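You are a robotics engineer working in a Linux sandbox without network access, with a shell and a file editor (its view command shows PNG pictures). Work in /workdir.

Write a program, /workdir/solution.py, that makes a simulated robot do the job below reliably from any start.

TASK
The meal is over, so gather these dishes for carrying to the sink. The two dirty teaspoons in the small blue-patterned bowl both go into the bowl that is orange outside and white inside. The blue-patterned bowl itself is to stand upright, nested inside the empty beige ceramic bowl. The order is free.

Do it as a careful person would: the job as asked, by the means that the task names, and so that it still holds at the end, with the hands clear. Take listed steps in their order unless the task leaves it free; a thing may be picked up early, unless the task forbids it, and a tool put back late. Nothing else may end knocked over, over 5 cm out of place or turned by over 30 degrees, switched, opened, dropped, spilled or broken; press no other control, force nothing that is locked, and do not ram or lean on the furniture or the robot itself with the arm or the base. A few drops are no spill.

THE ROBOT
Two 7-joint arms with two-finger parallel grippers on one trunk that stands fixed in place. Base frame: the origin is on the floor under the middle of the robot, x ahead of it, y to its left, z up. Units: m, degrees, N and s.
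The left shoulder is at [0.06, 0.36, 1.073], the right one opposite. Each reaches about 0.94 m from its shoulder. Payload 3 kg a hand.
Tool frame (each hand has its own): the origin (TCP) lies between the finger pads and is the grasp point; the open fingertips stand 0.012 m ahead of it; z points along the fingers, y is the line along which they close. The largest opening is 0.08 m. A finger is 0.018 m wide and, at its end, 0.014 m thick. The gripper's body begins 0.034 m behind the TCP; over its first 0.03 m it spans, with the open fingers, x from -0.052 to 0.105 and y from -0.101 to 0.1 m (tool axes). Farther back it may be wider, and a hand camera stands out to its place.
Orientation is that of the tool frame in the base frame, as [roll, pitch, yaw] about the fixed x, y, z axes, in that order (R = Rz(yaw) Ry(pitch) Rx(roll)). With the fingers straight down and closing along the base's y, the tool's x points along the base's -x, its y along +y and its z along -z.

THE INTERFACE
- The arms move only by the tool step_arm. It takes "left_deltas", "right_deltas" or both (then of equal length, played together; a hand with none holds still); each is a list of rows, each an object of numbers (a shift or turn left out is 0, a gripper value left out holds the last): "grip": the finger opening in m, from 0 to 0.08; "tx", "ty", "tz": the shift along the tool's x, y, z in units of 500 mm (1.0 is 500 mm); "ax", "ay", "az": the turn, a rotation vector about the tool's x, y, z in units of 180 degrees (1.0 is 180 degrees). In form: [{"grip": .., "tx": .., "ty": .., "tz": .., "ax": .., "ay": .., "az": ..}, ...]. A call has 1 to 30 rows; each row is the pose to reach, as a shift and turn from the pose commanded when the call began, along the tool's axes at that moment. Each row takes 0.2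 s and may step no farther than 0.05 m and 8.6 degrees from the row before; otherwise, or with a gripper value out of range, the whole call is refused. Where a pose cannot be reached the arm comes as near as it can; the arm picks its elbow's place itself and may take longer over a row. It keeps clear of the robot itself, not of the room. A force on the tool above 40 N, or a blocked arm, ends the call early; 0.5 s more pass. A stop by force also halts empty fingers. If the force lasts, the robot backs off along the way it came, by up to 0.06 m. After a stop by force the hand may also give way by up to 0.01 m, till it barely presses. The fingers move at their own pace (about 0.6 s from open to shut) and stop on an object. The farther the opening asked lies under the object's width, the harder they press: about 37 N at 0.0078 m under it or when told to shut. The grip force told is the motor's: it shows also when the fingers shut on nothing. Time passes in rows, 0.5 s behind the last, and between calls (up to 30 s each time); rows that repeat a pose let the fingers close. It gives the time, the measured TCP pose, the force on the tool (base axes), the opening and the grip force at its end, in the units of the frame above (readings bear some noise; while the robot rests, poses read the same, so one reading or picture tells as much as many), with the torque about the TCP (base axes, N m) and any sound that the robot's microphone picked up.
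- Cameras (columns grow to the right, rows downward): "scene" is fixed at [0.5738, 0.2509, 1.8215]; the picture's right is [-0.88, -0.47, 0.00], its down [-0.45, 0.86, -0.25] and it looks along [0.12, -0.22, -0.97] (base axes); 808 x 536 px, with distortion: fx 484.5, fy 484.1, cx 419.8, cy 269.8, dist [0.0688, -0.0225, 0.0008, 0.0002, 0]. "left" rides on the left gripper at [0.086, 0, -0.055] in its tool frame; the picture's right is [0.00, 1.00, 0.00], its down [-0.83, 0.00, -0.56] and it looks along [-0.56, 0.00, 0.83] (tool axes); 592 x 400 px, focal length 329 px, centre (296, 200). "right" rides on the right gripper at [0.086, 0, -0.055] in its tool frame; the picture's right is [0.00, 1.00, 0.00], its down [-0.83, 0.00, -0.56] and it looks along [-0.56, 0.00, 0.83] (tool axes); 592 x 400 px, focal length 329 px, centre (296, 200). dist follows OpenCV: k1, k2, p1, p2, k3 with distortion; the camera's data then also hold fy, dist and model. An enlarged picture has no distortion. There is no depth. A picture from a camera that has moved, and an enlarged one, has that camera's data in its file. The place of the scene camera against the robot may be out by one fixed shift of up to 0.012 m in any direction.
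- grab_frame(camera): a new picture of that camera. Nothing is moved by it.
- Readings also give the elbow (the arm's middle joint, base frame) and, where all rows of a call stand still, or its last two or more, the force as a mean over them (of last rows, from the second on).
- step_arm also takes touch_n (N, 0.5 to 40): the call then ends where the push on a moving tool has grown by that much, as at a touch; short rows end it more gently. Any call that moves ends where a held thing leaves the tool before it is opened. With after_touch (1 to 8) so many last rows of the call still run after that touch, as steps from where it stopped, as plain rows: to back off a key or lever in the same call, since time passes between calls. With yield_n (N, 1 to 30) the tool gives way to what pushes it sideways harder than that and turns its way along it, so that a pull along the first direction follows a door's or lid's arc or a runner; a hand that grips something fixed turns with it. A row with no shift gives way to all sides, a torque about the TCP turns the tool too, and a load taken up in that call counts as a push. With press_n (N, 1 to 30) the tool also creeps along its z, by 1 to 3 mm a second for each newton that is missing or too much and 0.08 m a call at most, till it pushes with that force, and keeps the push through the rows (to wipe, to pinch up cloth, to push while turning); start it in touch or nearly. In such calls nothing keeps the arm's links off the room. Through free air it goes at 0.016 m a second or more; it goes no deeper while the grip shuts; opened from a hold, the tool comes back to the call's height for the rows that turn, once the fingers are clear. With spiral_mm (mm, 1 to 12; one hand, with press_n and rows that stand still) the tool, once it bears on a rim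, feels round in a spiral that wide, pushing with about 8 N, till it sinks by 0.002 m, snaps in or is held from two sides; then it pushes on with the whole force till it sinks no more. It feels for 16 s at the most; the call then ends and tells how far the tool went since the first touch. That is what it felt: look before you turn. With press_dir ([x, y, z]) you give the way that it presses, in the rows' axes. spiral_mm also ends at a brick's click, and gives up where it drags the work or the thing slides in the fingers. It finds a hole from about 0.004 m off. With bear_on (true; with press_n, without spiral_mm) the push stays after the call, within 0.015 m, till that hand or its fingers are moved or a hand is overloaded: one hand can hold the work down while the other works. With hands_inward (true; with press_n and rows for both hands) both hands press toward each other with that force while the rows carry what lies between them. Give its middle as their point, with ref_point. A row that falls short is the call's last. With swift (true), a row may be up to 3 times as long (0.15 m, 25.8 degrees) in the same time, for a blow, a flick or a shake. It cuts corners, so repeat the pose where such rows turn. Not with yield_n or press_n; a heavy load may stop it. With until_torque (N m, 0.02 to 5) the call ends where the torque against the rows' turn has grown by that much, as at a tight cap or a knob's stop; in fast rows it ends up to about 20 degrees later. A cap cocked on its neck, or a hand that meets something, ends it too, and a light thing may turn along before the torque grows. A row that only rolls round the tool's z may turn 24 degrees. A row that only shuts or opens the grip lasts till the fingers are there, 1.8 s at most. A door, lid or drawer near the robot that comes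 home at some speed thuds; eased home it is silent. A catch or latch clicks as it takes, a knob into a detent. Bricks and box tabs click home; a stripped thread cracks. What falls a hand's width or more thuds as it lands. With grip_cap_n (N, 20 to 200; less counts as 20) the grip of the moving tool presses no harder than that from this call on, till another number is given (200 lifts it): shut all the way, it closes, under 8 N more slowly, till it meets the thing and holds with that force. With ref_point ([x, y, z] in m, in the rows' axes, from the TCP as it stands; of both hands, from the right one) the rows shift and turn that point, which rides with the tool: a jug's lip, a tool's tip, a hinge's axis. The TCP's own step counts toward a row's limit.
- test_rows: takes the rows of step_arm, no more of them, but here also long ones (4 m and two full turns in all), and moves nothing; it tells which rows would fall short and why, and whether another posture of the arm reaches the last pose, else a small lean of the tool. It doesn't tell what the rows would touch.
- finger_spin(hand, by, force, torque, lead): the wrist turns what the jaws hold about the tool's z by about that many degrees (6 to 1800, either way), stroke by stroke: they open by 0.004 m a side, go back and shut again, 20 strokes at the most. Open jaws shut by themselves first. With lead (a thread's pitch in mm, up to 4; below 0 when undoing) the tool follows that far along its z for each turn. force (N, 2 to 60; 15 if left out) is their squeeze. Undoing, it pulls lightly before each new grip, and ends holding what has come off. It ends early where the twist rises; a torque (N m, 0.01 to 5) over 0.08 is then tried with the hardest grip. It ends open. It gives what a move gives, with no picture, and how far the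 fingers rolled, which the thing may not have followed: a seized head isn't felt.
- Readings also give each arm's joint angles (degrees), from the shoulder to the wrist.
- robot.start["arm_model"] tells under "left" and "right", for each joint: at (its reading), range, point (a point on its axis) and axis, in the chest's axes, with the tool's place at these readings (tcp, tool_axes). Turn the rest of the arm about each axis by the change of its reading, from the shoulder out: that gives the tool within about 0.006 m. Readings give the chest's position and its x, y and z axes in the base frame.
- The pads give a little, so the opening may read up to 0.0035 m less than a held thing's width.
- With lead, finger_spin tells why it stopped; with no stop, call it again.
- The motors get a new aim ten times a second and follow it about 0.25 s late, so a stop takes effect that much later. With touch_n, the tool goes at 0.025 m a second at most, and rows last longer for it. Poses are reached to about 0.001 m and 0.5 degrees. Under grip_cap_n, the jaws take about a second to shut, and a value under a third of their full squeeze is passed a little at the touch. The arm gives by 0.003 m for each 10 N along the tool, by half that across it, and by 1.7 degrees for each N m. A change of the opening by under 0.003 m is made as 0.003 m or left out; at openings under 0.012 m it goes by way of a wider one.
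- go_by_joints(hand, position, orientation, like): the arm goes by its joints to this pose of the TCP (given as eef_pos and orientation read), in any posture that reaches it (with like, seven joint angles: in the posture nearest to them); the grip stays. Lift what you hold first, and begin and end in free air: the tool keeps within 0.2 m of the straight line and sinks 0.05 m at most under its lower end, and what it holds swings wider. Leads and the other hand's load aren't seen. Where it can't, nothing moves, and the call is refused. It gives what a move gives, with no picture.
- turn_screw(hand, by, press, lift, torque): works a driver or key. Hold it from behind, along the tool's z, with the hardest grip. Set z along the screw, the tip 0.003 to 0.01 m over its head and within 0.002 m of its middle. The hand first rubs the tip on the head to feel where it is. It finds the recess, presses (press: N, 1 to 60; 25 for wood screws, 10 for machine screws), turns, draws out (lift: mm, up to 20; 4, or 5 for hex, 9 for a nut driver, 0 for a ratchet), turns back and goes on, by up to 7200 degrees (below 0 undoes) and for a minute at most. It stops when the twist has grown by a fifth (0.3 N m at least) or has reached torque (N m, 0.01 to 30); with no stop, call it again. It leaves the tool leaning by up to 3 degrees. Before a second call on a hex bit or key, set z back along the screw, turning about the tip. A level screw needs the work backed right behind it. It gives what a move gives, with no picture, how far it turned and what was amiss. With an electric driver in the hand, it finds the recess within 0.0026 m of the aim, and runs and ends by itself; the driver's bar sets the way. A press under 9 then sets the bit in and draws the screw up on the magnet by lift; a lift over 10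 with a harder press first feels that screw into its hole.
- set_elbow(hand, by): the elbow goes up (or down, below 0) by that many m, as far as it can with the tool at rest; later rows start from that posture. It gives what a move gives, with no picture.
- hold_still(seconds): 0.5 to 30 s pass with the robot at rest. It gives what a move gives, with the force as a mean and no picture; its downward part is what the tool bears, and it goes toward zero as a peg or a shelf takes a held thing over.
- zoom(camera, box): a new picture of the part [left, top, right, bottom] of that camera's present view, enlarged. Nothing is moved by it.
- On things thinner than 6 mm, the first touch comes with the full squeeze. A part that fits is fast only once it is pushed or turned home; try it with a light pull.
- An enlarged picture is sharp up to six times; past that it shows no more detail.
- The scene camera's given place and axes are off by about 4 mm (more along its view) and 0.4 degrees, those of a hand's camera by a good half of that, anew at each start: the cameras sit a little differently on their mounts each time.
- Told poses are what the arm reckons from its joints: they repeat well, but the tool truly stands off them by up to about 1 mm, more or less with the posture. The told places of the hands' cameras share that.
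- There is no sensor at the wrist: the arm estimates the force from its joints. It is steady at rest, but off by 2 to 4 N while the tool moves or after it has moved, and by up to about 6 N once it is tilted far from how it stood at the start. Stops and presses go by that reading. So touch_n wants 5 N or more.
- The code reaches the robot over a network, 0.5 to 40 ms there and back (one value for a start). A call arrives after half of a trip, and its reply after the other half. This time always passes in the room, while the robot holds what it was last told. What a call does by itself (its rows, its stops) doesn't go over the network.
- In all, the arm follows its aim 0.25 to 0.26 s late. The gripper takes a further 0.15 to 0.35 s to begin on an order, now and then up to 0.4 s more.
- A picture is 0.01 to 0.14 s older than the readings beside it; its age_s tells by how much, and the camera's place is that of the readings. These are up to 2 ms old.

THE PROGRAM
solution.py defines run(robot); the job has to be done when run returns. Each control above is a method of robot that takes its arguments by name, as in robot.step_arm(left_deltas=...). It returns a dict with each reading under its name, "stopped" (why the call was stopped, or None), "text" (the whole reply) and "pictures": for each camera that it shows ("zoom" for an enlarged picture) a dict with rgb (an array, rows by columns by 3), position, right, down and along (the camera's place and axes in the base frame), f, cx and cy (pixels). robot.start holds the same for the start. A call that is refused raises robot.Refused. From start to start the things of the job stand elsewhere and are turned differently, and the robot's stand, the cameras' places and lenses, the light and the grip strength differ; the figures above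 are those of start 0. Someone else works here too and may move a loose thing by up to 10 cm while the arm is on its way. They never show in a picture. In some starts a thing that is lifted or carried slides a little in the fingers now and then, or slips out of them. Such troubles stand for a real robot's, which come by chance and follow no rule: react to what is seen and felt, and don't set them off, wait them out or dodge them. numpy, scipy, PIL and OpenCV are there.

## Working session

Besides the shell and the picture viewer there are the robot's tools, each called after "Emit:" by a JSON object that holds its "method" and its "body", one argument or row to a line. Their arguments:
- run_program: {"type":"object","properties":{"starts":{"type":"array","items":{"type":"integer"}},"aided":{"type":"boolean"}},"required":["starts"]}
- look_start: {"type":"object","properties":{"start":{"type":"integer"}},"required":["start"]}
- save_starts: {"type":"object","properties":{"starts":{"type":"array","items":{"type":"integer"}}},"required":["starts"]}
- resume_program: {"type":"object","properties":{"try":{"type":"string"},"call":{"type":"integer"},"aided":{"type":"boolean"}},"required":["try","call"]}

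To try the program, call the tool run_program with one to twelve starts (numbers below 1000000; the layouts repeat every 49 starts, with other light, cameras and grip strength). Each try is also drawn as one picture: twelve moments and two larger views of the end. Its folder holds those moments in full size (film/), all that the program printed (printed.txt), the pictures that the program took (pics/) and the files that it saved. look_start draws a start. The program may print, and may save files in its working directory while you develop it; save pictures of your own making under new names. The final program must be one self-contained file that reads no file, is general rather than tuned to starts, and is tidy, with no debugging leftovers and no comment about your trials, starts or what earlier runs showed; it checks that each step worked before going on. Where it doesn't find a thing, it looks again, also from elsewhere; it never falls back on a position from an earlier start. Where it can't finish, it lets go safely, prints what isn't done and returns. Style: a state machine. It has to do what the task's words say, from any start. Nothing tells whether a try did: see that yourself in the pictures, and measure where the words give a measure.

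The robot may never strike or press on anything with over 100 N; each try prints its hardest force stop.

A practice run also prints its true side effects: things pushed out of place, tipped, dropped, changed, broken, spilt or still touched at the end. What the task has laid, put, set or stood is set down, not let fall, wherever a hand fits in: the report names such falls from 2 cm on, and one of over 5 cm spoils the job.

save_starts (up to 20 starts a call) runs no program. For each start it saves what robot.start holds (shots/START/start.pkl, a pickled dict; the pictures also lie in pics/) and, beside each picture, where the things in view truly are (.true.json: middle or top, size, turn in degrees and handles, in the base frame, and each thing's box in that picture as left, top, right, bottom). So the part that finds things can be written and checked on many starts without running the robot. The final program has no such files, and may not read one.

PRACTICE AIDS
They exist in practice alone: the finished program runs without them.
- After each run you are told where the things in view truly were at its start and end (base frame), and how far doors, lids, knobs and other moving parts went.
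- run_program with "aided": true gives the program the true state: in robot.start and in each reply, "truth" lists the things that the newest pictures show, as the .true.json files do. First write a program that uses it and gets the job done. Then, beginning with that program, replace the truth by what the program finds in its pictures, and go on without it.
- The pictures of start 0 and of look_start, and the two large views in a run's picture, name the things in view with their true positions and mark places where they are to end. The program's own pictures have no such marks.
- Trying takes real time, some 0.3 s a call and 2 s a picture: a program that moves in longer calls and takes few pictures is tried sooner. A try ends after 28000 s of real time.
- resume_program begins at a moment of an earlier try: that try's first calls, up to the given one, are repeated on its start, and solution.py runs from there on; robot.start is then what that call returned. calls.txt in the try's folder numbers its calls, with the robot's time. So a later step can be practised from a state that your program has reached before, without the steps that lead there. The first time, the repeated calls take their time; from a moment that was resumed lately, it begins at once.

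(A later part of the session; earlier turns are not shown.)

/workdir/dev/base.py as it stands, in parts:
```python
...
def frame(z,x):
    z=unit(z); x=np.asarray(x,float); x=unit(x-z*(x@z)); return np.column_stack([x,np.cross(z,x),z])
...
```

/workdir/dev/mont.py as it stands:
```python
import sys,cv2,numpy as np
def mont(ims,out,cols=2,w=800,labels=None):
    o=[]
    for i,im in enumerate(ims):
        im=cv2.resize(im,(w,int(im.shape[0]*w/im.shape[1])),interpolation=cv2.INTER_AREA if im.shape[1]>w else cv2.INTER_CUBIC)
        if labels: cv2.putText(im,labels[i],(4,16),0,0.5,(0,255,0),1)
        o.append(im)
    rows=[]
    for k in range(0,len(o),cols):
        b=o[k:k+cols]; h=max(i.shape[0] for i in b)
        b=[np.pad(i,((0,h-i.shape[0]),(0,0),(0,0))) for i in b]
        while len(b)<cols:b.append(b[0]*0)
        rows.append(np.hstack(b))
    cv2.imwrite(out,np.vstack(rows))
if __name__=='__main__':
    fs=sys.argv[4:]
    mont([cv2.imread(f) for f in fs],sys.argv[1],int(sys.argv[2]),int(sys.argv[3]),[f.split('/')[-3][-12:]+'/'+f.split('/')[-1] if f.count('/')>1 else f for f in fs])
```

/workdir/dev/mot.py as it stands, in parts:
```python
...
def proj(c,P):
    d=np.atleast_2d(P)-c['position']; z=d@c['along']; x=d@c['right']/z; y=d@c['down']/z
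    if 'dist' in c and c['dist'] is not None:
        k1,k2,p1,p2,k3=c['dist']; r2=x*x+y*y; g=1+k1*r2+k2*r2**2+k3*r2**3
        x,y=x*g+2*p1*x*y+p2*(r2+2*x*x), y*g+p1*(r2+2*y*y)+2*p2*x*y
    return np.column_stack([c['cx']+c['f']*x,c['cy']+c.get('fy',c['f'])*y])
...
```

View /workdir/dev/v.png

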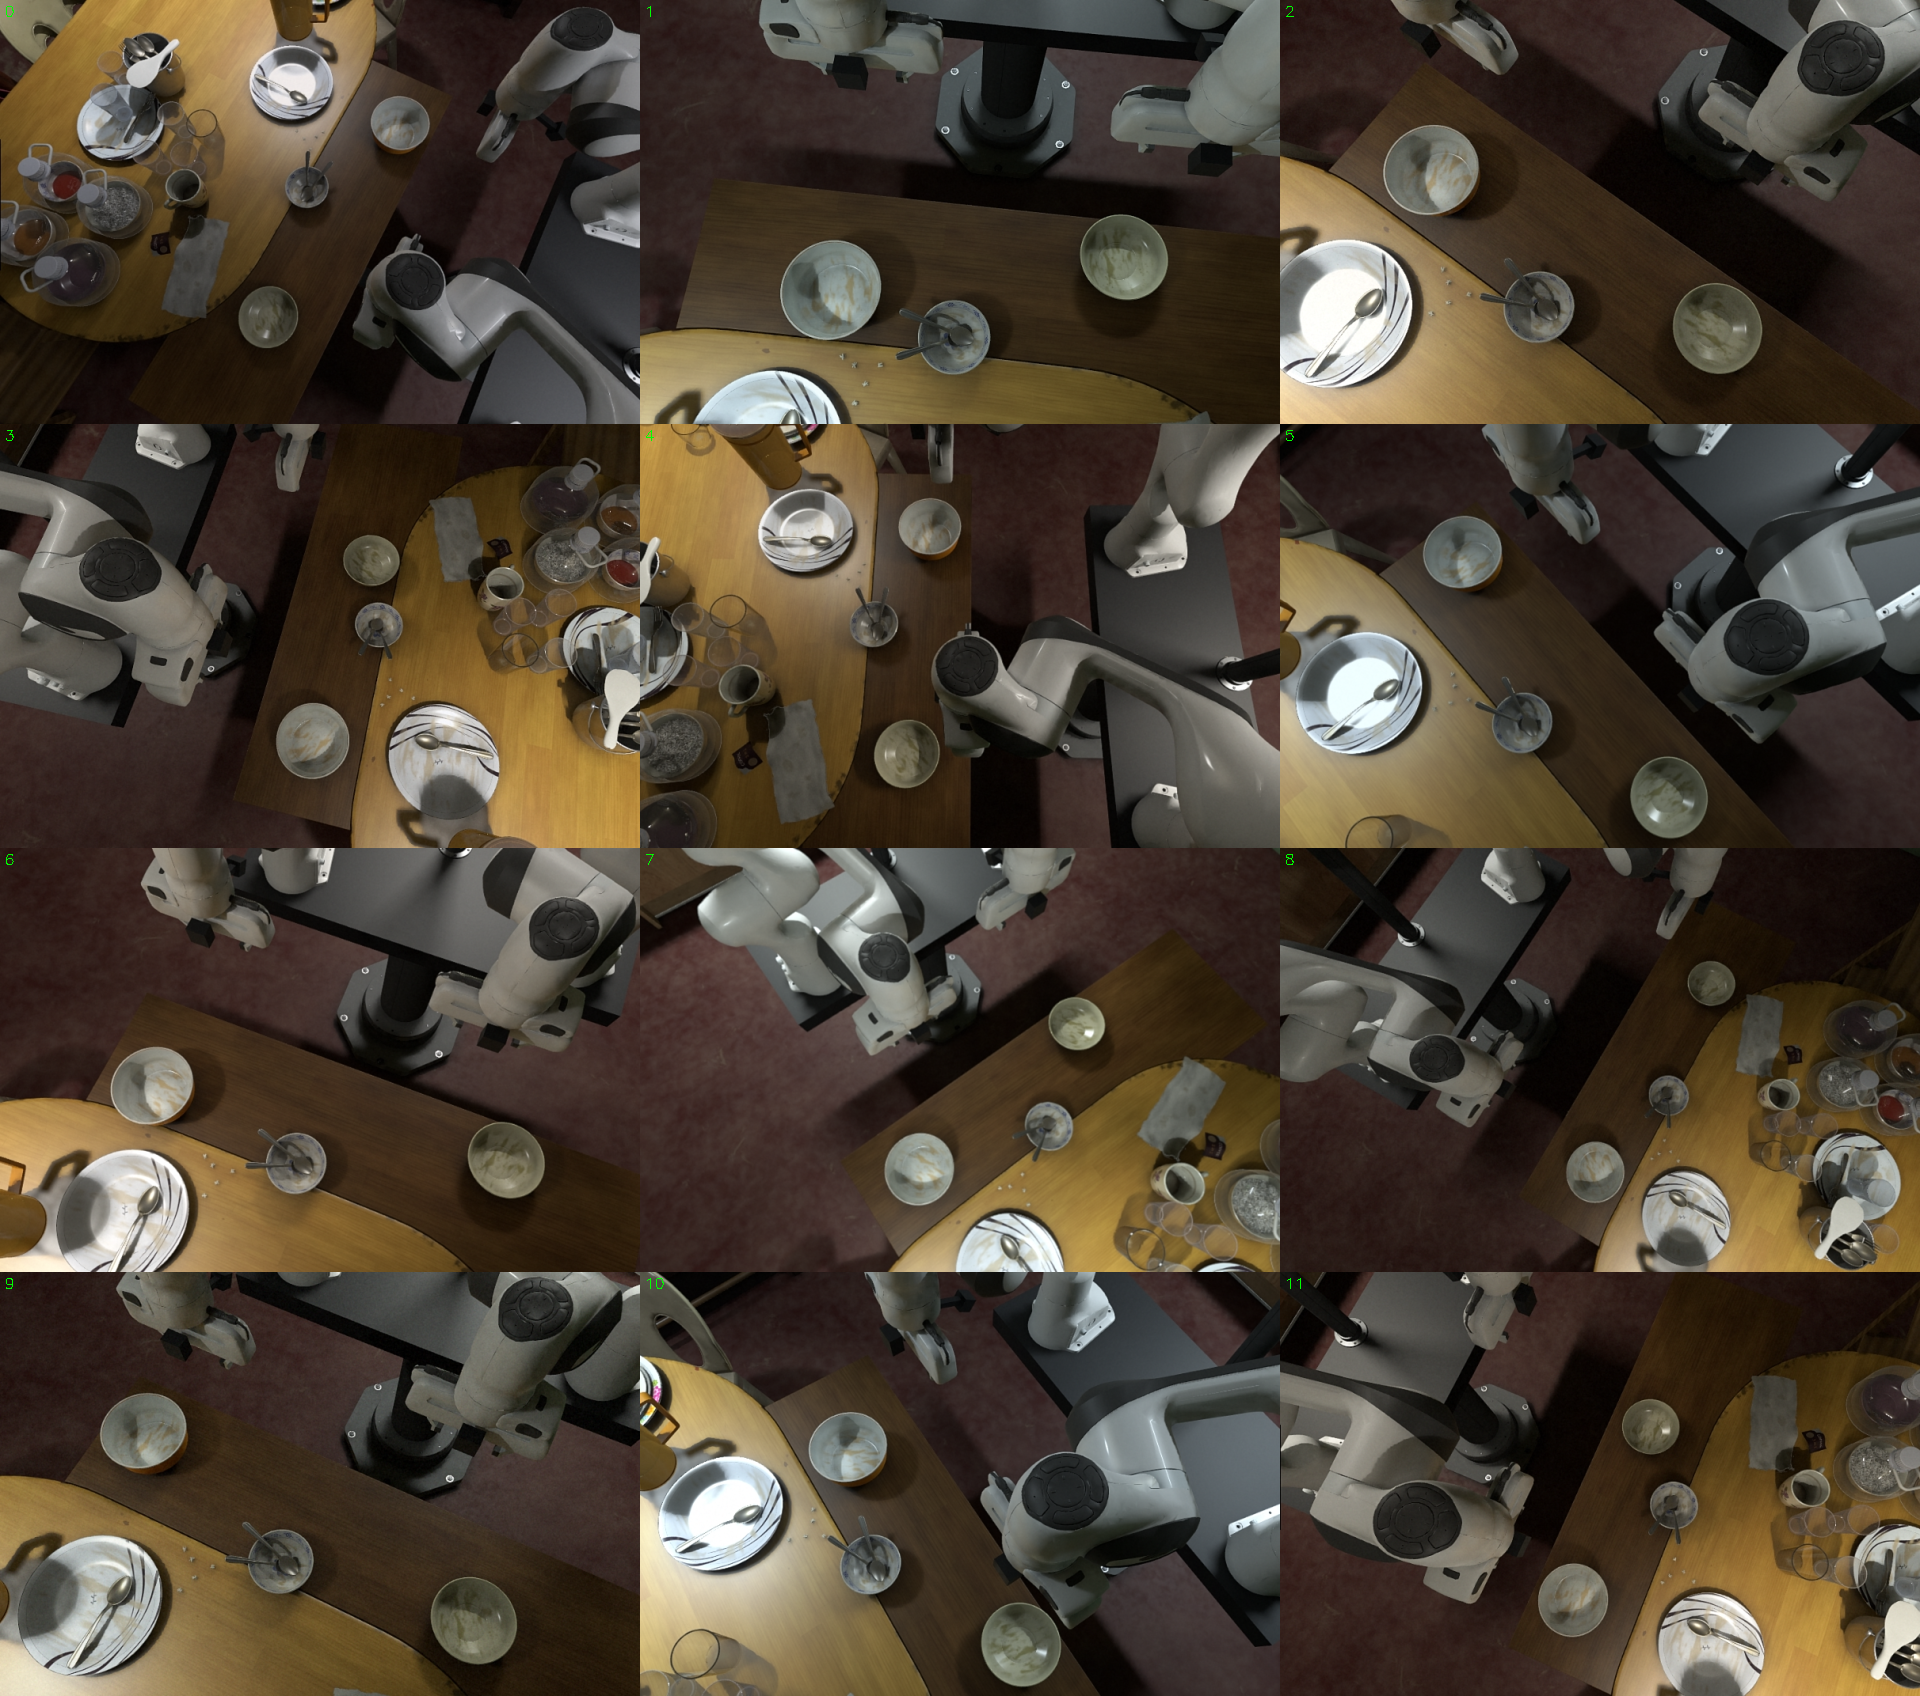

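```bash
mkdir -p /workdir/src; cd /workdir; cat > src/a_base.py <<'EOF'
"""Puts two teaspoons into the orange bowl and nests the blue bowl in the beige one.

The right hand moves the spoons, the left hand moves the bowl, and the idle hand's
camera watches what the other one holds. Lengths are in m, angles in radians, and
places in the robot's base frame.
"""
from collections import namedtuple

import cv2
import numpy as np
from scipy.spatial.transform import Rotation

UP = np.array([0.0, 0.0, 1.0])
FLAT = np.array([1.0, 1.0, 0.0])
TABLE = 0.75
DEG = np.pi / 180


# ---------------------------------------------------------------- geometry

def norm(v):
    return np.linalg.norm(v, axis=-1)


def unit(v):
    v = np.asarray(v, float)
    return v / np.maximum(norm(v), 1e-12)[..., None]


def ray(azimuth, elevation=0.0):
    """Unit vectors of the given compass directions and rises."""
    azimuth, elevation = np.broadcast_arrays(azimuth, elevation)
    level = np.cos(elevation)
    return np.stack([np.cos(azimuth) * level, np.sin(azimuth) * level, np.sin(elevation)], -1)


def azimuth_of(v):
    return np.arctan2(v[..., 1], v[..., 0])


def elevation_of(v):
    return np.arctan2(v[..., 2], norm(v[..., :2]))


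def gap(a, b):
    """Distance between places as seen from above."""
    return norm((a - b)[..., :2])


def at_height(place, z):
    return place * FLAT + UP * z


def turn(rotation_vector):
    return Rotation.from_rotvec(rotation_vector).as_matrix()


def climb(score, start, spread, rounds=9, samples=240):
    """Maximises a vectorised score by sampling ever closer round the best guesses."""
    random = np.random.default_rng(0)
    best = mean = np.array(start, float)
    cover = np.diag(np.square(spread))
    for _ in range(rounds):
        guesses = random.multivariate_normal(mean, cover, samples)
        guesses[:2] = best, mean
        values = score(guesses)
        elite = guesses[np.argsort(-values)[:samples // 10]]
        cover = 0.25 * cover + 0.75 * (elite - mean).T @ (elite - mean) / len(elite)
        best, mean = elite[0], elite.mean(0)
    return best, values.max()
EOF
cat > src/b_pic.py <<'EOF'


# ---------------------------------------------------------------- pictures

def project(camera, points):
    """Pixel columns and rows of points in a camera's picture."""
    offset = points - camera['position']
    depth = np.maximum(offset @ camera['along'], 1e-3)
    x = np.clip(offset @ camera['right'] / depth, -1.5, 1.5)
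    y = np.clip(offset @ camera['down'] / depth, -1.5, 1.5)
    if camera.get('dist') is not None:
        k1, k2, p1, p2, k3 = camera['dist']
        r2 = x * x + y * y
        gain = 1 + r2 * (k1 + r2 * (k2 + r2 * k3))
        x, y = (x * gain + 2 * p1 * x * y + p2 * (r2 + 2 * x * x),
                y * gain + 2 * p2 * x * y + p1 * (r2 + 2 * y * y))
    return camera['cx'] + camera['f'] * x, camera['cy'] + camera.get('fy', camera['f']) * y


class Patch:
    """A picture laid out on a square of a plane, with its edges sorted by direction."""

    DIRECTIONS = 16

    def __init__(self, camera, middle, half, pixel, axes=np.eye(3)):
        self.eye, self.middle, self.axes, self.pixel = camera['position'], middle, axes, pixel
        self.half = int(half / pixel)
        self.size = 2 * self.half + 1
        rows, columns = np.mgrid[:self.size, :self.size]
        u, v = (a.astype(np.float32) for a in project(camera, self.place(columns, rows)))
        height, width = camera['rgb'].shape[:2]
        self.seen = (u > 2) & (u < width - 3) & (v > 2) & (v < height - 3)
        shrink = pixel * camera['f'] / norm(middle - self.eye)
        smooth = cv2.GaussianBlur(camera['rgb'].astype(np.float32), (0, 0), max(0.7, 0.5 * shrink))
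        self.colour = cv2.remap(smooth, u, v, cv2.INTER_LINEAR, borderMode=cv2.BORDER_REPLICATE)
        self.shade = cv2.GaussianBlur(np.log(self.colour + 12), (0, 0), 0.8)
        self.maps = {}

    def place(self, column, row):
        steps = np.stack([column - self.half, row - self.half], -1) * self.pixel
        return self.middle + steps @ self.axes[:, :2].T

    def locate(self, points):
        """Where the camera's lines of sight to the points cross the plane, in pixels."""
        eye = (self.eye - self.middle) @ self.axes
        sight = (points - self.eye) @ self.axes
        return (eye[:2] - sight[..., :2] * eye[2] / sight[..., 2:]) / self.pixel + self.half

    def slopes(self):
        return [cv2.Sobel(self.shade, cv2.CV_32F, *order, scale=1 / 8) for order in ((1, 0), (0, 1))]

    def thin_edges(self):
        """Strength (0 to 1) and direction of the lines where the colour changes fastest."""
        gx, gy = self.slopes()
        xx, yy, xy = (gx * gx).mean(2), (gy * gy).mean(2), (gx * gy).mean(2)
        across = 0.5 * np.arctan2(2 * xy, xx - yy)
        strength = np.sqrt(np.hypot(xx - yy, 2 * xy))
        rows, columns = np.mgrid[:self.size, :self.size].astype(np.float32)
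        crest = self.seen.copy()
        for side in (-1, 1):
            crest &= strength >= cv2.remap(strength, columns + side * np.cos(across),
                                           rows + side * np.sin(across), cv2.INTER_LINEAR)
        faint = max(0.015, 2.5 * np.median(strength[self.seen])) if self.seen.any() else 1.0
        return crest * strength ** 2 / (strength ** 2 + faint ** 2), across + np.pi / 2

    def edges(self, slack):
        """For each direction, how well an edge within about `slack` of each pixel matches it."""
        if slack not in self.maps:
            strength, along = self.thin_edges()
            reach = int(np.ceil(2 * slack / self.pixel))
            falloff = np.exp(-0.5 * (np.arange(1, reach + 1) * self.pixel / slack) ** 2)
            maps = []
            for k in range(self.DIRECTIONS):
                match = strength * np.cos(along - k * np.pi / self.DIRECTIONS) ** 12
                for axis in (0, 1):
                    spread = match
                    for step, share in enumerate(falloff, 1):
                        nearby = np.maximum(np.roll(match, step, axis), np.roll(match, -step, axis))
                        spread = np.maximum(spread, np.float32(share) * nearby)
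                    match = spread
                maps.append(match)
            self.maps[slack] = np.array(maps, np.float32)
        return self.maps[slack]

    def direction(self, step):
        share = np.arctan2(step[..., 1], step[..., 0]) / np.pi
        return np.rint(share * self.DIRECTIONS).astype(int) % self.DIRECTIONS

    def index(self, pixels):
        column, row = np.moveaxis(np.clip(np.rint(pixels), 0, self.size - 1).astype(int), -1, 0)
        return row, column

    def support(self, outline, slack):
        """Edge match at each corner of closed outlines (..., corners, 3)."""
        pixels = self.locate(outline)
        step = np.roll(pixels, -1, -2) - np.roll(pixels, 1, -2)
        return self.edges(slack)[(self.direction(step), *self.index(pixels))]

    def sample(self, points):
        return self.colour[self.index(self.locate(points))]

    def shows(self, points):
        pixels = self.locate(points)
        return self.seen[self.index(pixels)] & (np.abs(pixels - self.half) < self.half).all(-1)

    def sweep(self, outline, slack):
        """Mean edge match of a closed outline in the plane (corners, 2), put at every pixel."""
        shifts = np.rint(outline / self.pixel).astype(int)
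        directions = self.direction(np.roll(outline, -1, 0) - np.roll(outline, 1, 0))
        border = int(0.1 / self.pixel)
        if ('wide', slack) not in self.maps:
            padding = ((0, 0), (border, border), (border, border))
            self.maps['wide', slack] = np.pad((self.edges(slack) * 255).astype(np.uint16), padding)
        total = np.zeros((self.size, self.size), np.uint16)
        for k, (x, y) in zip(directions, shifts + border):
            total += self.maps['wide', slack][k, y:y + self.size, x:x + self.size]
        return total / np.float32(255 * len(outline))


def peaks(values, apart, count):
    """Columns and rows of the highest local maxima."""
    rows, columns = np.nonzero(values >= cv2.dilate(values, np.ones((apart, apart), np.uint8)))
    order = np.argsort(-values[rows, columns])[:count]
    return columns[order], rows[order]
EOF
cat > dev/lib.py <<'EOF'
import glob,pickle,json,sys,time
for f in sorted(glob.glob('/workdir/src/*.py')): exec(compile(open(f).read(),f,'exec'))
sys.path.insert(0,'/workdir/dev')
from mont import mont
np.set_printoptions(precision=4,suppress=True,linewidth=170)
NAMES={'blue':'blue pattern bowl','orange':'orange bowl','cream':'cream bowl'}
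def shot(i):
    s=pickle.load(open(f'/workdir/shots/{i}/start.pkl','rb'))
    t=json.load(open(glob.glob(f'/workdir/shots/{i}/pics/*scene*.true.json')[0]))
    return s,t
def load(f): return pickle.load(open(f,'rb'))
def tr(T,n): return [t for t in T if t['name']==n]
def bgr(p): return np.clip(p.colour[:,:,::-1],0,255).astype(np.uint8).copy()
EOF
python3 - <<'EOF'
exec(open('/workdir/dev/lib.py').read())
s,t=shot(0); print(type(t), (t if isinstance(t,list) else t.keys()) if 0 else str(t)[:900])
EOF
```

```text
<class 'dict'> {'time_s': 0.0, 'things': [{'name': 'dirty teaspoon', 'centre': [0.816, -0.042, 0.79], 'size': [0.142, 0.031, 0.013], 'yaw': -64.0, 'tilt': 29, 'foot_top_z': [0.749, 0.831], 'handles': [[0.827, -0.063, 0.806]], 'box': [381, 190, 393, 254]}, {'name': 'orange bowl', 'centre': [0.654, -0.293, 0.788], 'size': [0.163, 0.159, 0.075], 'yaw': 95.0, 'tilt': 0, 'foot_top_z': [0.75, 0.825], 'box': [468, 122, 542, 195]}, {'name': 'dirty teaspoon', 'centre': [0.785, -0.041, 0.79], 'size': [0.142, 0.031, 0.013], 'yaw': -104.0, 'tilt': 24, 'foot_top_z': [0.755, 0.825], 'handles': [[0.779, -0.064, 0.805]], 'box': [380, 203, 421, 255]}, {'name': 'blue pattern bowl', 'centre': [0.8, -0.01, 0.776], 'size': [0.12, 0.117, 0.053], 'yaw': -90.0, 'tilt': 0, 'foot_top_z': [0.75, 0.803], 'box': [359, 210, 415, 263]}, {'name': 'cream bowl', 'centre': [0.72, 0.338, 0.776], 'size': [0.15, 0.146, 0.051], 'yaw': -45.0
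```

```bash
cd /workdir; cat > src/c_bowl.py <<'EOF'


# ---------------------------------------------------------------- bowls

Shape = namedtuple('Shape', 'radius height wall')  # wall: outer radius at shares of the height
SHAPES = {
    'blue': Shape(0.0585, 0.053, ((0, 0.028), (0.32, 0.047), (0.57, 0.055), (1, 0.060))),
    'cream': Shape(0.0735, 0.051, ((0, 0.035), (0.53, 0.067), (1, 0.075))),
    'orange': Shape(0.080, 0.075, ((0, 0.052), (0.3, 0.073), (1, 0.082))),
}
CIRCLE = ray(np.arange(96) * np.pi / 48)


def rim_match(patch, radius):
    """How well a rim of this radius, paler inside than outside, fits round each pixel."""
    gx, gy = (g[..., 2] for g in patch.slopes())
    length = np.hypot(gx, gy) + 0.02
    reach = int(radius / patch.pixel) + 4
    y, x = np.mgrid[-reach:reach + 1, -reach:reach + 1]
    distance = np.maximum(np.hypot(x, y), 1e-6)
    band = np.exp(-0.5 * (distance - radius / patch.pixel - 0.5) ** 2)
    band /= -band.sum() * distance
    return sum(cv2.filter2D(g / length * patch.seen, -1, band * k, borderType=cv2.BORDER_CONSTANT)
               for g, k in ((gx, x), (gy, y)))
EOF
cat > dev/t1.py <<'EOF'
exec(open('/workdir/dev/lib.py').read())
for i in range(30):
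    s,t=shot(i); t=t['things']; c=s['pictures']['scene']
    out=f'{i:2d} '
    t0=time.time()
    for k,sh in SHAPES.items():
        p=Patch(c,np.array([0.72,0,TABLE+sh.height]),0.65,0.002)
        m=rim_match(p,sh.radius); cs,rs=peaks(m,15,5)
        P=p.place(cs,rs); T=tr(t,NAMES[k]); 
        if not T: out+=f'{k} hidden; '; continue
        T=np.array(T[0]['centre']); d=gap(P,T); j=np.argmin(d)
        out+=f'{k} r{j} {m[rs[j],cs[j]]:.2f} d{d[j]*1000:3.0f} oth '+' '.join(f'{m[rs[q],cs[q]]:.2f}' for q in range(3) if q!=j)+' | '
    print(out,round(time.time()-t0,2))
EOF
python3 dev/t1.py
```

```text
 0 blue r3 0.45 d  8 oth 0.56 0.54 0.48 | cream r0 0.81 d  7 oth 0.62 0.46 | orange r0 0.76 d 11 oth 0.65 0.53 |  0.24
 1 blue r0 0.75 d  3 oth 0.50 0.45 | cream r0 0.85 d  1 oth 0.40 0.37 | orange r0 0.77 d  4 oth 0.45 0.41 |  0.19
 2 blue r0 0.66 d 18 oth 0.42 0.41 | cream r0 0.74 d 13 oth 0.55 0.40 | orange r0 0.63 d 21 oth 0.43 0.39 |  0.21
 3 blue r0 0.80 d  4 oth 0.57 0.48 | cream r0 0.83 d  4 oth 0.41 0.39 | orange r0 0.85 d  3 oth 0.46 0.44 |  0.18
 4 blue r2 0.45 d144 oth 0.52 0.47 | cream r0 0.77 d 12 oth 0.59 0.46 | orange r0 0.74 d  9 oth 0.45 0.43 |  0.18
 5 blue r0 0.59 d 16 oth 0.41 0.41 | cream r0 0.78 d 11 oth 0.66 0.39 | orange r0 0.58 d 13 oth 0.39 0.38 |  0.18
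 6 blue r0 0.76 d  7 oth 0.51 0.42 | cream r0 0.82 d  7 oth 0.46 0.40 | orange r0 0.76 d  4 oth 0.43 0.39 |  0.17
 7 blue r0 0.80 d  9 oth 0.55 0.53 | cream r0 0.88 d  9 oth 0.45 0.42 | orange r0 0.84 d  8 oth 0.41 0.40 |  0.19
 8 blue r0 0.80 d  4 oth 0.54 0.50 | cream r0 0.86 d  4 oth 0.50 0.49 | orange r0 0.83 d  4 oth 0.57 0.46 |  0.17
 9 blue r0 0.72 d 10 oth 0.55 0.43 | cream r0 0.78 d  7 oth 0.43 0.40 | orange r0 0.79 d 11 oth 0.39 0.35 |  0.17
10 blue r0 0.64 d  4 oth 0.49 0.45 | cream r0 0.83 d  2 oth 0.45 0.37 | orange r0 0.71 d  7 oth 0.34 0.34 |  0.18
11 blue r0 0.77 d  8 oth 0.53 0.50 | cream r0 0.82 d  9 oth 0.49 0.42 | orange r0 0.79 d  4 oth 0.53 0.45 |  0.17
12 blue r0 0.78 d  8 oth 0.54 0.54 | cream r0 0.83 d 10 oth 0.47 0.45 | orange r0 0.80 d  7 oth 0.50 0.48 |  0.18
13 blue r0 0.81 d  4 oth 0.56 0.48 | cream r0 0.78 d  4 oth 0.51 0.40 | orange r0 0.85 d  6 oth 0.58 0.42 |  0.18
14 blue r2 0.43 d142 oth 0.46 0.46 | cream r0 0.72 d  2 oth 0.57 0.40 | orange r0 0.71 d  6 oth 0.38 0.36 |  0.18
15 blue r0 0.77 d  6 oth 0.53 0.46 | cream r3 0.40 d 10 oth 0.44 0.41 0.40 | orange r0 0.65 d  4 oth 0.44 0.43 |  0.17
16 blue r0 0.72 d 13 oth 0.46 0.42 | cream r0 0.82 d  9 oth 0.54 0.45 | orange r0 0.79 d 12 oth 0.38 0.38 |  0.18
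17 blue r0 0.72 d  8 oth 0.53 0.43 | cream r0 0.76 d  5 oth 0.41 0.38 | orange r0 0.73 d  8 oth 0.36 0.35 |  0.18
18 blue r0 0.76 d  2 oth 0.49 0.42 | cream r0 0.87 d  3 oth 0.41 0.39 | orange r0 0.81 d  2 oth 0.36 0.33 |  0.18
19 blue r0 0.77 d  2 oth 0.49 0.46 | cream r0 0.85 d  4 oth 0.45 0.43 | orange r0 0.67 d  1 oth 0.45 0.43 |  0.18
20 blue r0 0.66 d 11 oth 0.47 0.43 | cream r0 0.70 d 10 oth 0.56 0.35 | orange r0 0.79 d  9 oth 0.50 0.37 |  0.18
21 blue r0 0.80 d 18 oth 0.53 0.48 | cream r0 0.44 d 23 oth 0.41 0.41 | orange r0 0.81 d 15 oth 0.50 0.47 |  0.19
22 blue r0 0.75 d 16 oth 0.54 0.48 | cream r0 0.83 d 15 oth 0.49 0.46 | orange r0 0.84 d 16 oth 0.49 0.49 |  0.19
23 blue r0 0.78 d  0 oth 0.50 0.45 | cream r0 0.83 d  1 oth 0.40 0.39 | orange r0 0.86 d  2 oth 0.36 0.36 |  0.19
24 blue r0 0.71 d  9 oth 0.55 0.49 | cream r0 0.90 d 10 oth 0.55 0.48 | orange r0 0.78 d  6 oth 0.63 0.51 |  0.2
25 blue r0 0.68 d  6 oth 0.43 0.41 | cream r0 0.79 d  3 oth 0.39 0.39 | orange r0 0.81 d  6 oth 0.40 0.38 |  0.2
26 blue r0 0.69 d  6 oth 0.52 0.45 | cream r0 0.83 d  2 oth 0.50 0.42 | orange r0 0.56 d  9 oth 0.48 0.42 |  0.18
27 blue r2 0.46 d133 oth 0.51 0.47 | cream r0 0.70 d  4 oth 0.51 0.45 | orange r0 0.82 d  6 oth 0.60 0.42 |  0.19
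28 blue r0 0.67 d 14 oth 0.56 0.48 | cream r1 0.57 d  9 oth 0.61 0.55 | orange r0 0.67 d 17 oth 0.54 0.42 |  0.18
29 blue r0 0.71 d  4 oth 0.47 0.47 | cream r0 0.82 d  6 oth 0.39 0.37 | orange r0 0.74 d  8 oth 0.46 0.39 |  0.18
```

```bash
cd /workdir; cat > dev/t2.py <<'EOF'
exec(open('/workdir/dev/lib.py').read())
ims=[];L=[]
for i in (0,4,14,27,15,21,28,26):
    s,t=shot(i); c=s['pictures']['scene']
    p=Patch(c,np.array([0.75,0,0.81]),0.55,0.002)
    ims.append(bgr(p)); L.append(str(i))
mont(ims,'dev/v.png',4,480,L)
EOF
python3 dev/t2.py
```

```text
(no output)
```

View /workdir/dev/v.png

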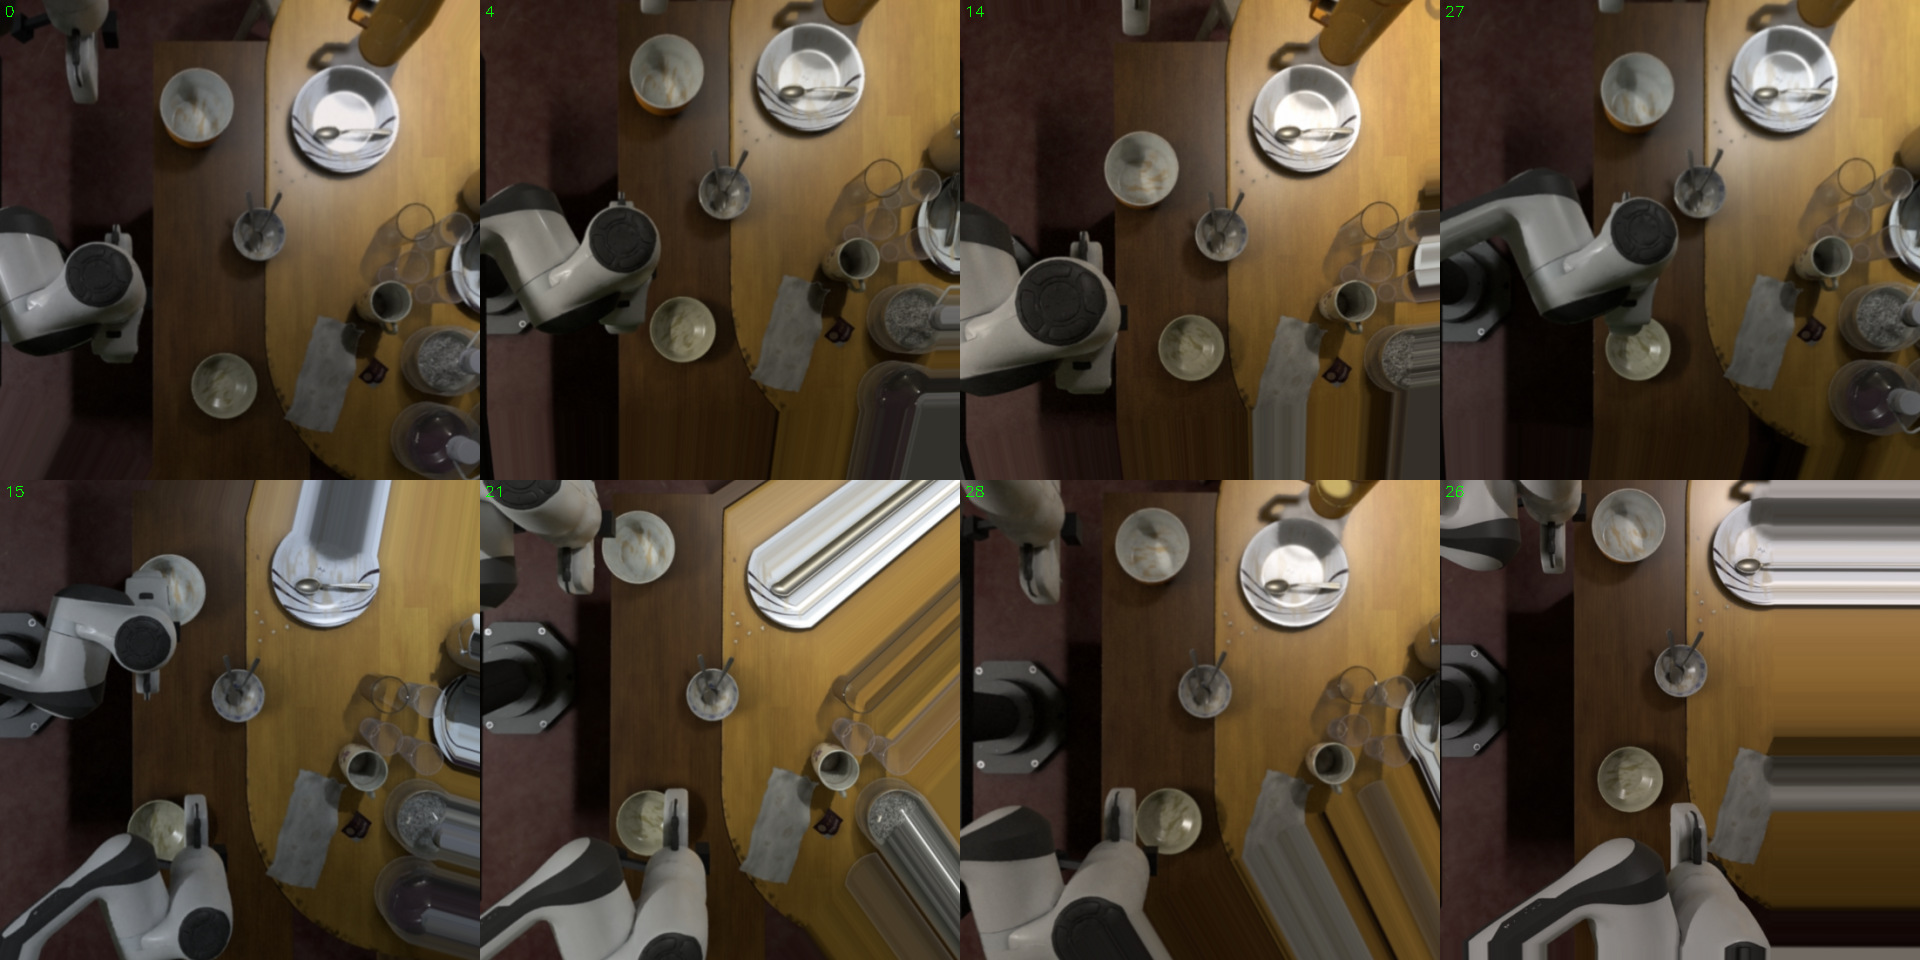

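```bash
cd /workdir; cat > dev/t1.py <<'EOF'
exec(open('/workdir/dev/lib.py').read())
def rim_match(patch, radius,w,eps):
    gx, gy = (g @ np.float32(w) for g in patch.slopes())
    length = np.hypot(gx, gy) + eps
    reach = int(radius / patch.pixel) + 4
    y, x = np.mgrid[-reach:reach + 1, -reach:reach + 1]
    distance = np.maximum(np.hypot(x, y), 1e-6)
    band = np.exp(-0.5 * (distance - radius / patch.pixel - 0.5) ** 2)
    band /= -band.sum() * distance
    return sum(cv2.filter2D(g / length * patch.seen, -1, band * k, borderType=cv2.BORDER_CONSTANT)
               for g, k in ((gx, x), (gy, y)))
D=[]
for i in range(30):
    s,t=shot(i); D.append((str(i),s['pictures']['scene'],t['things']))
for f in sorted(glob.glob('runs/00[567]*/*scene_all.pkl')):
    d=load(f); D.append((f,d['cam'],d['truth']))
PP=[(n,k,Patch(c,np.array([0.72,0,TABLE+sh.height]),0.6,0.002),T) for n,c,T in D if '001_' in n for k,sh in SHAPES.items()]
for w,eps in (([-1,0,1],0.02),([-1,0,1],0.04),([-0.7,0,1],0.02),([-0.7,0,1],0.04),([-1,0.5,0.5],0.02),([-1,0.5,0.7],0.02),([-1,0.5,0.7],0.04),([-1,1,0.3],0.02)):
    R={k:[] for k in SHAPES}
    for n,k,p,t in PP:
        m=rim_match(p,SHAPES[k].radius,w,eps); cs,rs=peaks(m,15,5); P=p.place(cs,rs); T=tr(t,NAMES[k])
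        if not T: continue
        d=gap(P,np.array(T[0]['centre'])); v=m[rs,cs]
        R[k].append((v[d<0.03].max() if (d<0.03).any() else 0, v[d>=0.03].max()))
    print(w,eps,*[f'{k}: min {np.min(r,0)[0]:.2f} maxoth {np.max(r,0)[1]:.2f} margin {np.min(-np.diff(r)):.2f} |' for k,r in R.items()])
EOF
python3 dev/t1.py
```

```text
[-1, 0, 1] 0.02 blue: min 0.73 maxoth 0.53 margin 0.23 | cream: min 0.62 maxoth 0.53 margin 0.14 | orange: min 0.65 maxoth 0.69 margin 0.04 |
[-1, 0, 1] 0.04 blue: min 0.60 maxoth 0.45 margin 0.17 | cream: min 0.50 maxoth 0.41 margin 0.11 | orange: min 0.52 maxoth 0.56 margin 0.03 |
[-0.7, 0, 1] 0.02 blue: min 0.64 maxoth 0.54 margin 0.14 | cream: min 0.69 maxoth 0.53 margin 0.21 | orange: min 0.68 maxoth 0.67 margin 0.08 |
[-0.7, 0, 1] 0.04 blue: min 0.54 maxoth 0.46 margin 0.11 | cream: min 0.61 maxoth 0.43 margin 0.22 | orange: min 0.57 maxoth 0.56 margin 0.08 |
[-1, 0.5, 0.5] 0.02 blue: min 0.67 maxoth 0.48 margin 0.21 | cream: min 0.61 maxoth 0.48 margin 0.19 | orange: min 0.62 maxoth 0.62 margin 0.07 |
[-1, 0.5, 0.7] 0.02 blue: min 0.66 maxoth 0.52 margin 0.17 | cream: min 0.69 maxoth 0.52 margin 0.21 | orange: min 0.70 maxoth 0.66 margin 0.10 |
[-1, 0.5, 0.7] 0.04 blue: min 0.55 maxoth 0.44 margin 0.13 | cream: min 0.59 maxoth 0.41 margin 0.22 | orange: min 0.58 maxoth 0.54 margin 0.09 |
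[-1, 1, 0.3] 0.02 blue: min 0.53 maxoth 0.49 margin 0.09 | cream: min 0.69 maxoth 0.49 margin 0.25 | orange: min 0.68 maxoth 0.59 margin 0.15 |
```

```bash
cd /workdir; cat > src/c_bowl.py <<'EOF'


# ---------------------------------------------------------------- bowls

Shape = namedtuple('Shape', 'radius height wall')  # wall: outer radius at shares of the height
SHAPES = {
    'blue': Shape(0.0590, 0.053, ((0, 0.028), (0.32, 0.047), (0.57, 0.055), (1, 0.060))),
    'cream': Shape(0.0735, 0.051, ((0, 0.035), (0.53, 0.067), (1, 0.075))),
    'orange': Shape(0.0800, 0.075, ((0, 0.052), (0.3, 0.073), (1, 0.082))),
}
CIRCLE = ray(np.arange(96) * np.pi / 48)
PALENESS = np.float32([-1.0, 0.45, 0.7])  # high on china, low on wood


def rim_match(patch, radius):
    """How well a rim of this radius, with china inside and wood outside, fits round each pixel."""
    gx, gy = (g @ PALENESS for g in patch.slopes())
    length = np.hypot(gx, gy) + 0.02
    reach = int(radius / patch.pixel) + 4
    y, x = np.mgrid[-reach:reach + 1, -reach:reach + 1]
    distance = np.maximum(np.hypot(x, y), 1e-6)
    band = np.exp(-0.5 * (distance - radius / patch.pixel) ** 2)
    band /= -band.sum() * distance
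    return sum(cv2.filter2D(g / length * patch.seen, -1, band * k, borderType=cv2.BORDER_CONSTANT)
               for g, k in ((gx, x), (gy, y)))


def rim_candidates(camera, name, around, half, count):
    """Likely middles of a standing bowl's rim, with their matches."""
    shape = SHAPES[name]
    patch = Patch(camera, at_height(around, TABLE + shape.height), half, 0.002)
    match = rim_match(patch, shape.radius)
    columns, rows = peaks(match, 15, count)
    return list(zip(patch.place(columns, rows), match[rows, columns]))


def rim_outline(poses, radius):
    """Rims for poses (x, y, z, slope along x, slope along y)."""
    rise = poses[..., None, 3:5] * CIRCLE[:, :2]
    return poses[..., None, :3] + radius * unit(CIRCLE + rise.sum(-1)[..., None] * UP)


def fit_rim(cameras, name, middle, spread):
    """Fits a rim to the pictures' edges; gives its pose and the share of it that is seen."""
    radius = SHAPES[name].radius
    patches = [Patch(camera, middle, radius + 0.035, 0.0007) for camera in cameras]
    pose = np.r_[middle, 0, 0]
    for slack, share in ((0.002, 1.0), (0.0008, 0.3)):
        def score(poses):
            rims = rim_outline(poses, radius)
            return np.mean([patch.support(rims, slack).mean(-1) for patch in patches], 0)
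        pose, value = climb(score, pose, np.array(spread) * share, rounds=6, samples=160)
    return pose, value
EOF
cat > dev/t3.py <<'EOF'
exec(open('/workdir/dev/lib.py').read())
import collections
S=collections.defaultdict(list)
for key,k in (('right_topA','blue'),('right_topB','blue'),('left_blue','blue'),('right_pre','blue'),('left_pre','blue'),('right_orange','orange'),('right_over','orange'),('right_half','orange'),('left_cream','cream'),('left_over','cream')):
    for f in sorted(glob.glob(f'runs/00[67]*/*{key}.pkl')):
        d=load(f); T=tr(d['truth'],NAMES[k])
        if not T or T[0]['tilt']>3 or abs(T[0]['foot_top_z'][0]-0.75)>0.003: continue
        T=np.array(T[0]['centre'])
        c=rim_candidates(d['cam'],k,T+[0.02,0.01,0],0.2,2)
        pose,v=fit_rim([d['cam']],k,c[0][0],[0.003,0.003,0,0,0])
        S[key].append([c[0][1],c[1][1],gap(c[0][0],T)*1000,gap(pose[:3],T)*1000,v])
        if gap(pose[:3],T)>0.006: print(f,np.round(S[key][-1],2))
    a=np.array(S[key]); print(key,len(a),'min',a.min(0).round(2),'med',np.median(a,0).round(2),'max',a.max(0).round(2))
EOF
time python3 dev/t3.py
```

```text
right_topA 62 min [0.75 0.15 0.   0.05 0.57] med [0.81 0.22 2.   2.11 0.71] max [0.85 0.26 4.47 5.26 0.89]
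right_topB 62 min [0.45 0.12 0.   0.37 0.4 ] med [0.81 0.19 2.   2.38 0.71] max [0.85 0.26 4.47 4.84 0.92]
left_blue 25 min [0.77 0.15 0.   0.33 0.58] med [0.82 0.16 2.   2.25 0.71] max [0.86 0.18 4.47 4.76 0.95]
runs/006_start5/015_right_pre.pkl [  0.     0.   261.73 261.73   0.  ]
runs/006_start8/015_right_pre.pkl [  0.     0.   261.73 261.73   0.  ]
right_pre 51 min [0.   0.   2.   0.37 0.  ] med [0.68 0.24 4.47 2.33 0.56] max [  0.73   0.34 261.73 261.73   0.73]
runs/007_start19/027_left_pre.pkl [ 0.72  0.23  7.21 10.44  0.39]
left_pre 25 min [0.46 0.19 0.   0.12 0.39] med [0.75 0.22 2.83 2.33 0.64] max [ 0.8   0.32  8.94 10.44  0.78]
right_orange 49 min [0.63 0.15 0.   0.64 0.62] med [0.7  0.19 4.   2.25 0.71] max [0.76 0.25 7.21 4.4  0.81]
runs/007_start11/008_right_over.pkl [0.75 0.22 5.66 6.09 0.6 ]
runs/007_start20/008_right_over.pkl [0.73 0.23 5.66 6.84 0.54]
runs/007_start20/019_right_over.pkl [0.7  0.32 7.21 6.6  0.53]
right_over 48 min [0.45 0.17 2.   0.3  0.45] med [0.7  0.23 4.   3.47 0.6 ] max [0.79 0.34 7.21 6.84 0.74]
runs/007_start11/038_right_half.pkl [  0.     0.   261.73 261.73   0.  ]
runs/007_start14/032_right_half.pkl [  0.16   0.1  272.03 269.94   0.21]
runs/007_start14/042_right_half.pkl [  0.     0.   259.7  271.99   0.01]
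runs/007_start15/032_right_half.pkl [  0.     0.   261.73 261.73   0.  ]
runs/007_start17/032_right_half.pkl [  0.     0.   261.73 261.73   0.  ]
runs/007_start18/032_right_half.pkl [  0.03   0.03 147.15 181.78   0.03]
runs/007_start19/032_right_half.pkl [  0.     0.   261.73 261.73   0.  ]
runs/007_start20/039_right_half.pkl [  0.     0.   261.73 261.73   0.  ]
runs/007_start21/032_right_half.pkl [  0.     0.   261.73 261.73   0.  ]
runs/007_start22/038_right_half.pkl [  0.     0.   261.73 261.73   0.  ]
runs/007_start5/032_right_half.pkl [  0.     0.   261.73 261.73   0.  ]
right_half 35 min [0.   0.   2.   0.68 0.  ] med [0.57 0.2  4.47 4.48 0.53] max [  0.69   0.26 272.03 271.99   0.64]
left_cream 32 min [0.45 0.15 0.   0.68 0.41] med [0.54 0.19 2.83 2.38 0.7 ] max [ 0.64  0.22 10.    5.13  0.91]
runs/007_start15/030_left_over.pkl [  0.24   0.23 118.42 124.74   0.16]
left_over 22 min [0.24 0.15 0.   0.82 0.16] med [0.33 0.19 4.24 3.34 0.43] max [  0.5    0.24 118.42 124.74   0.53]
real	0m58.220s
user	0m56.350s
sys	0m2.163s
```

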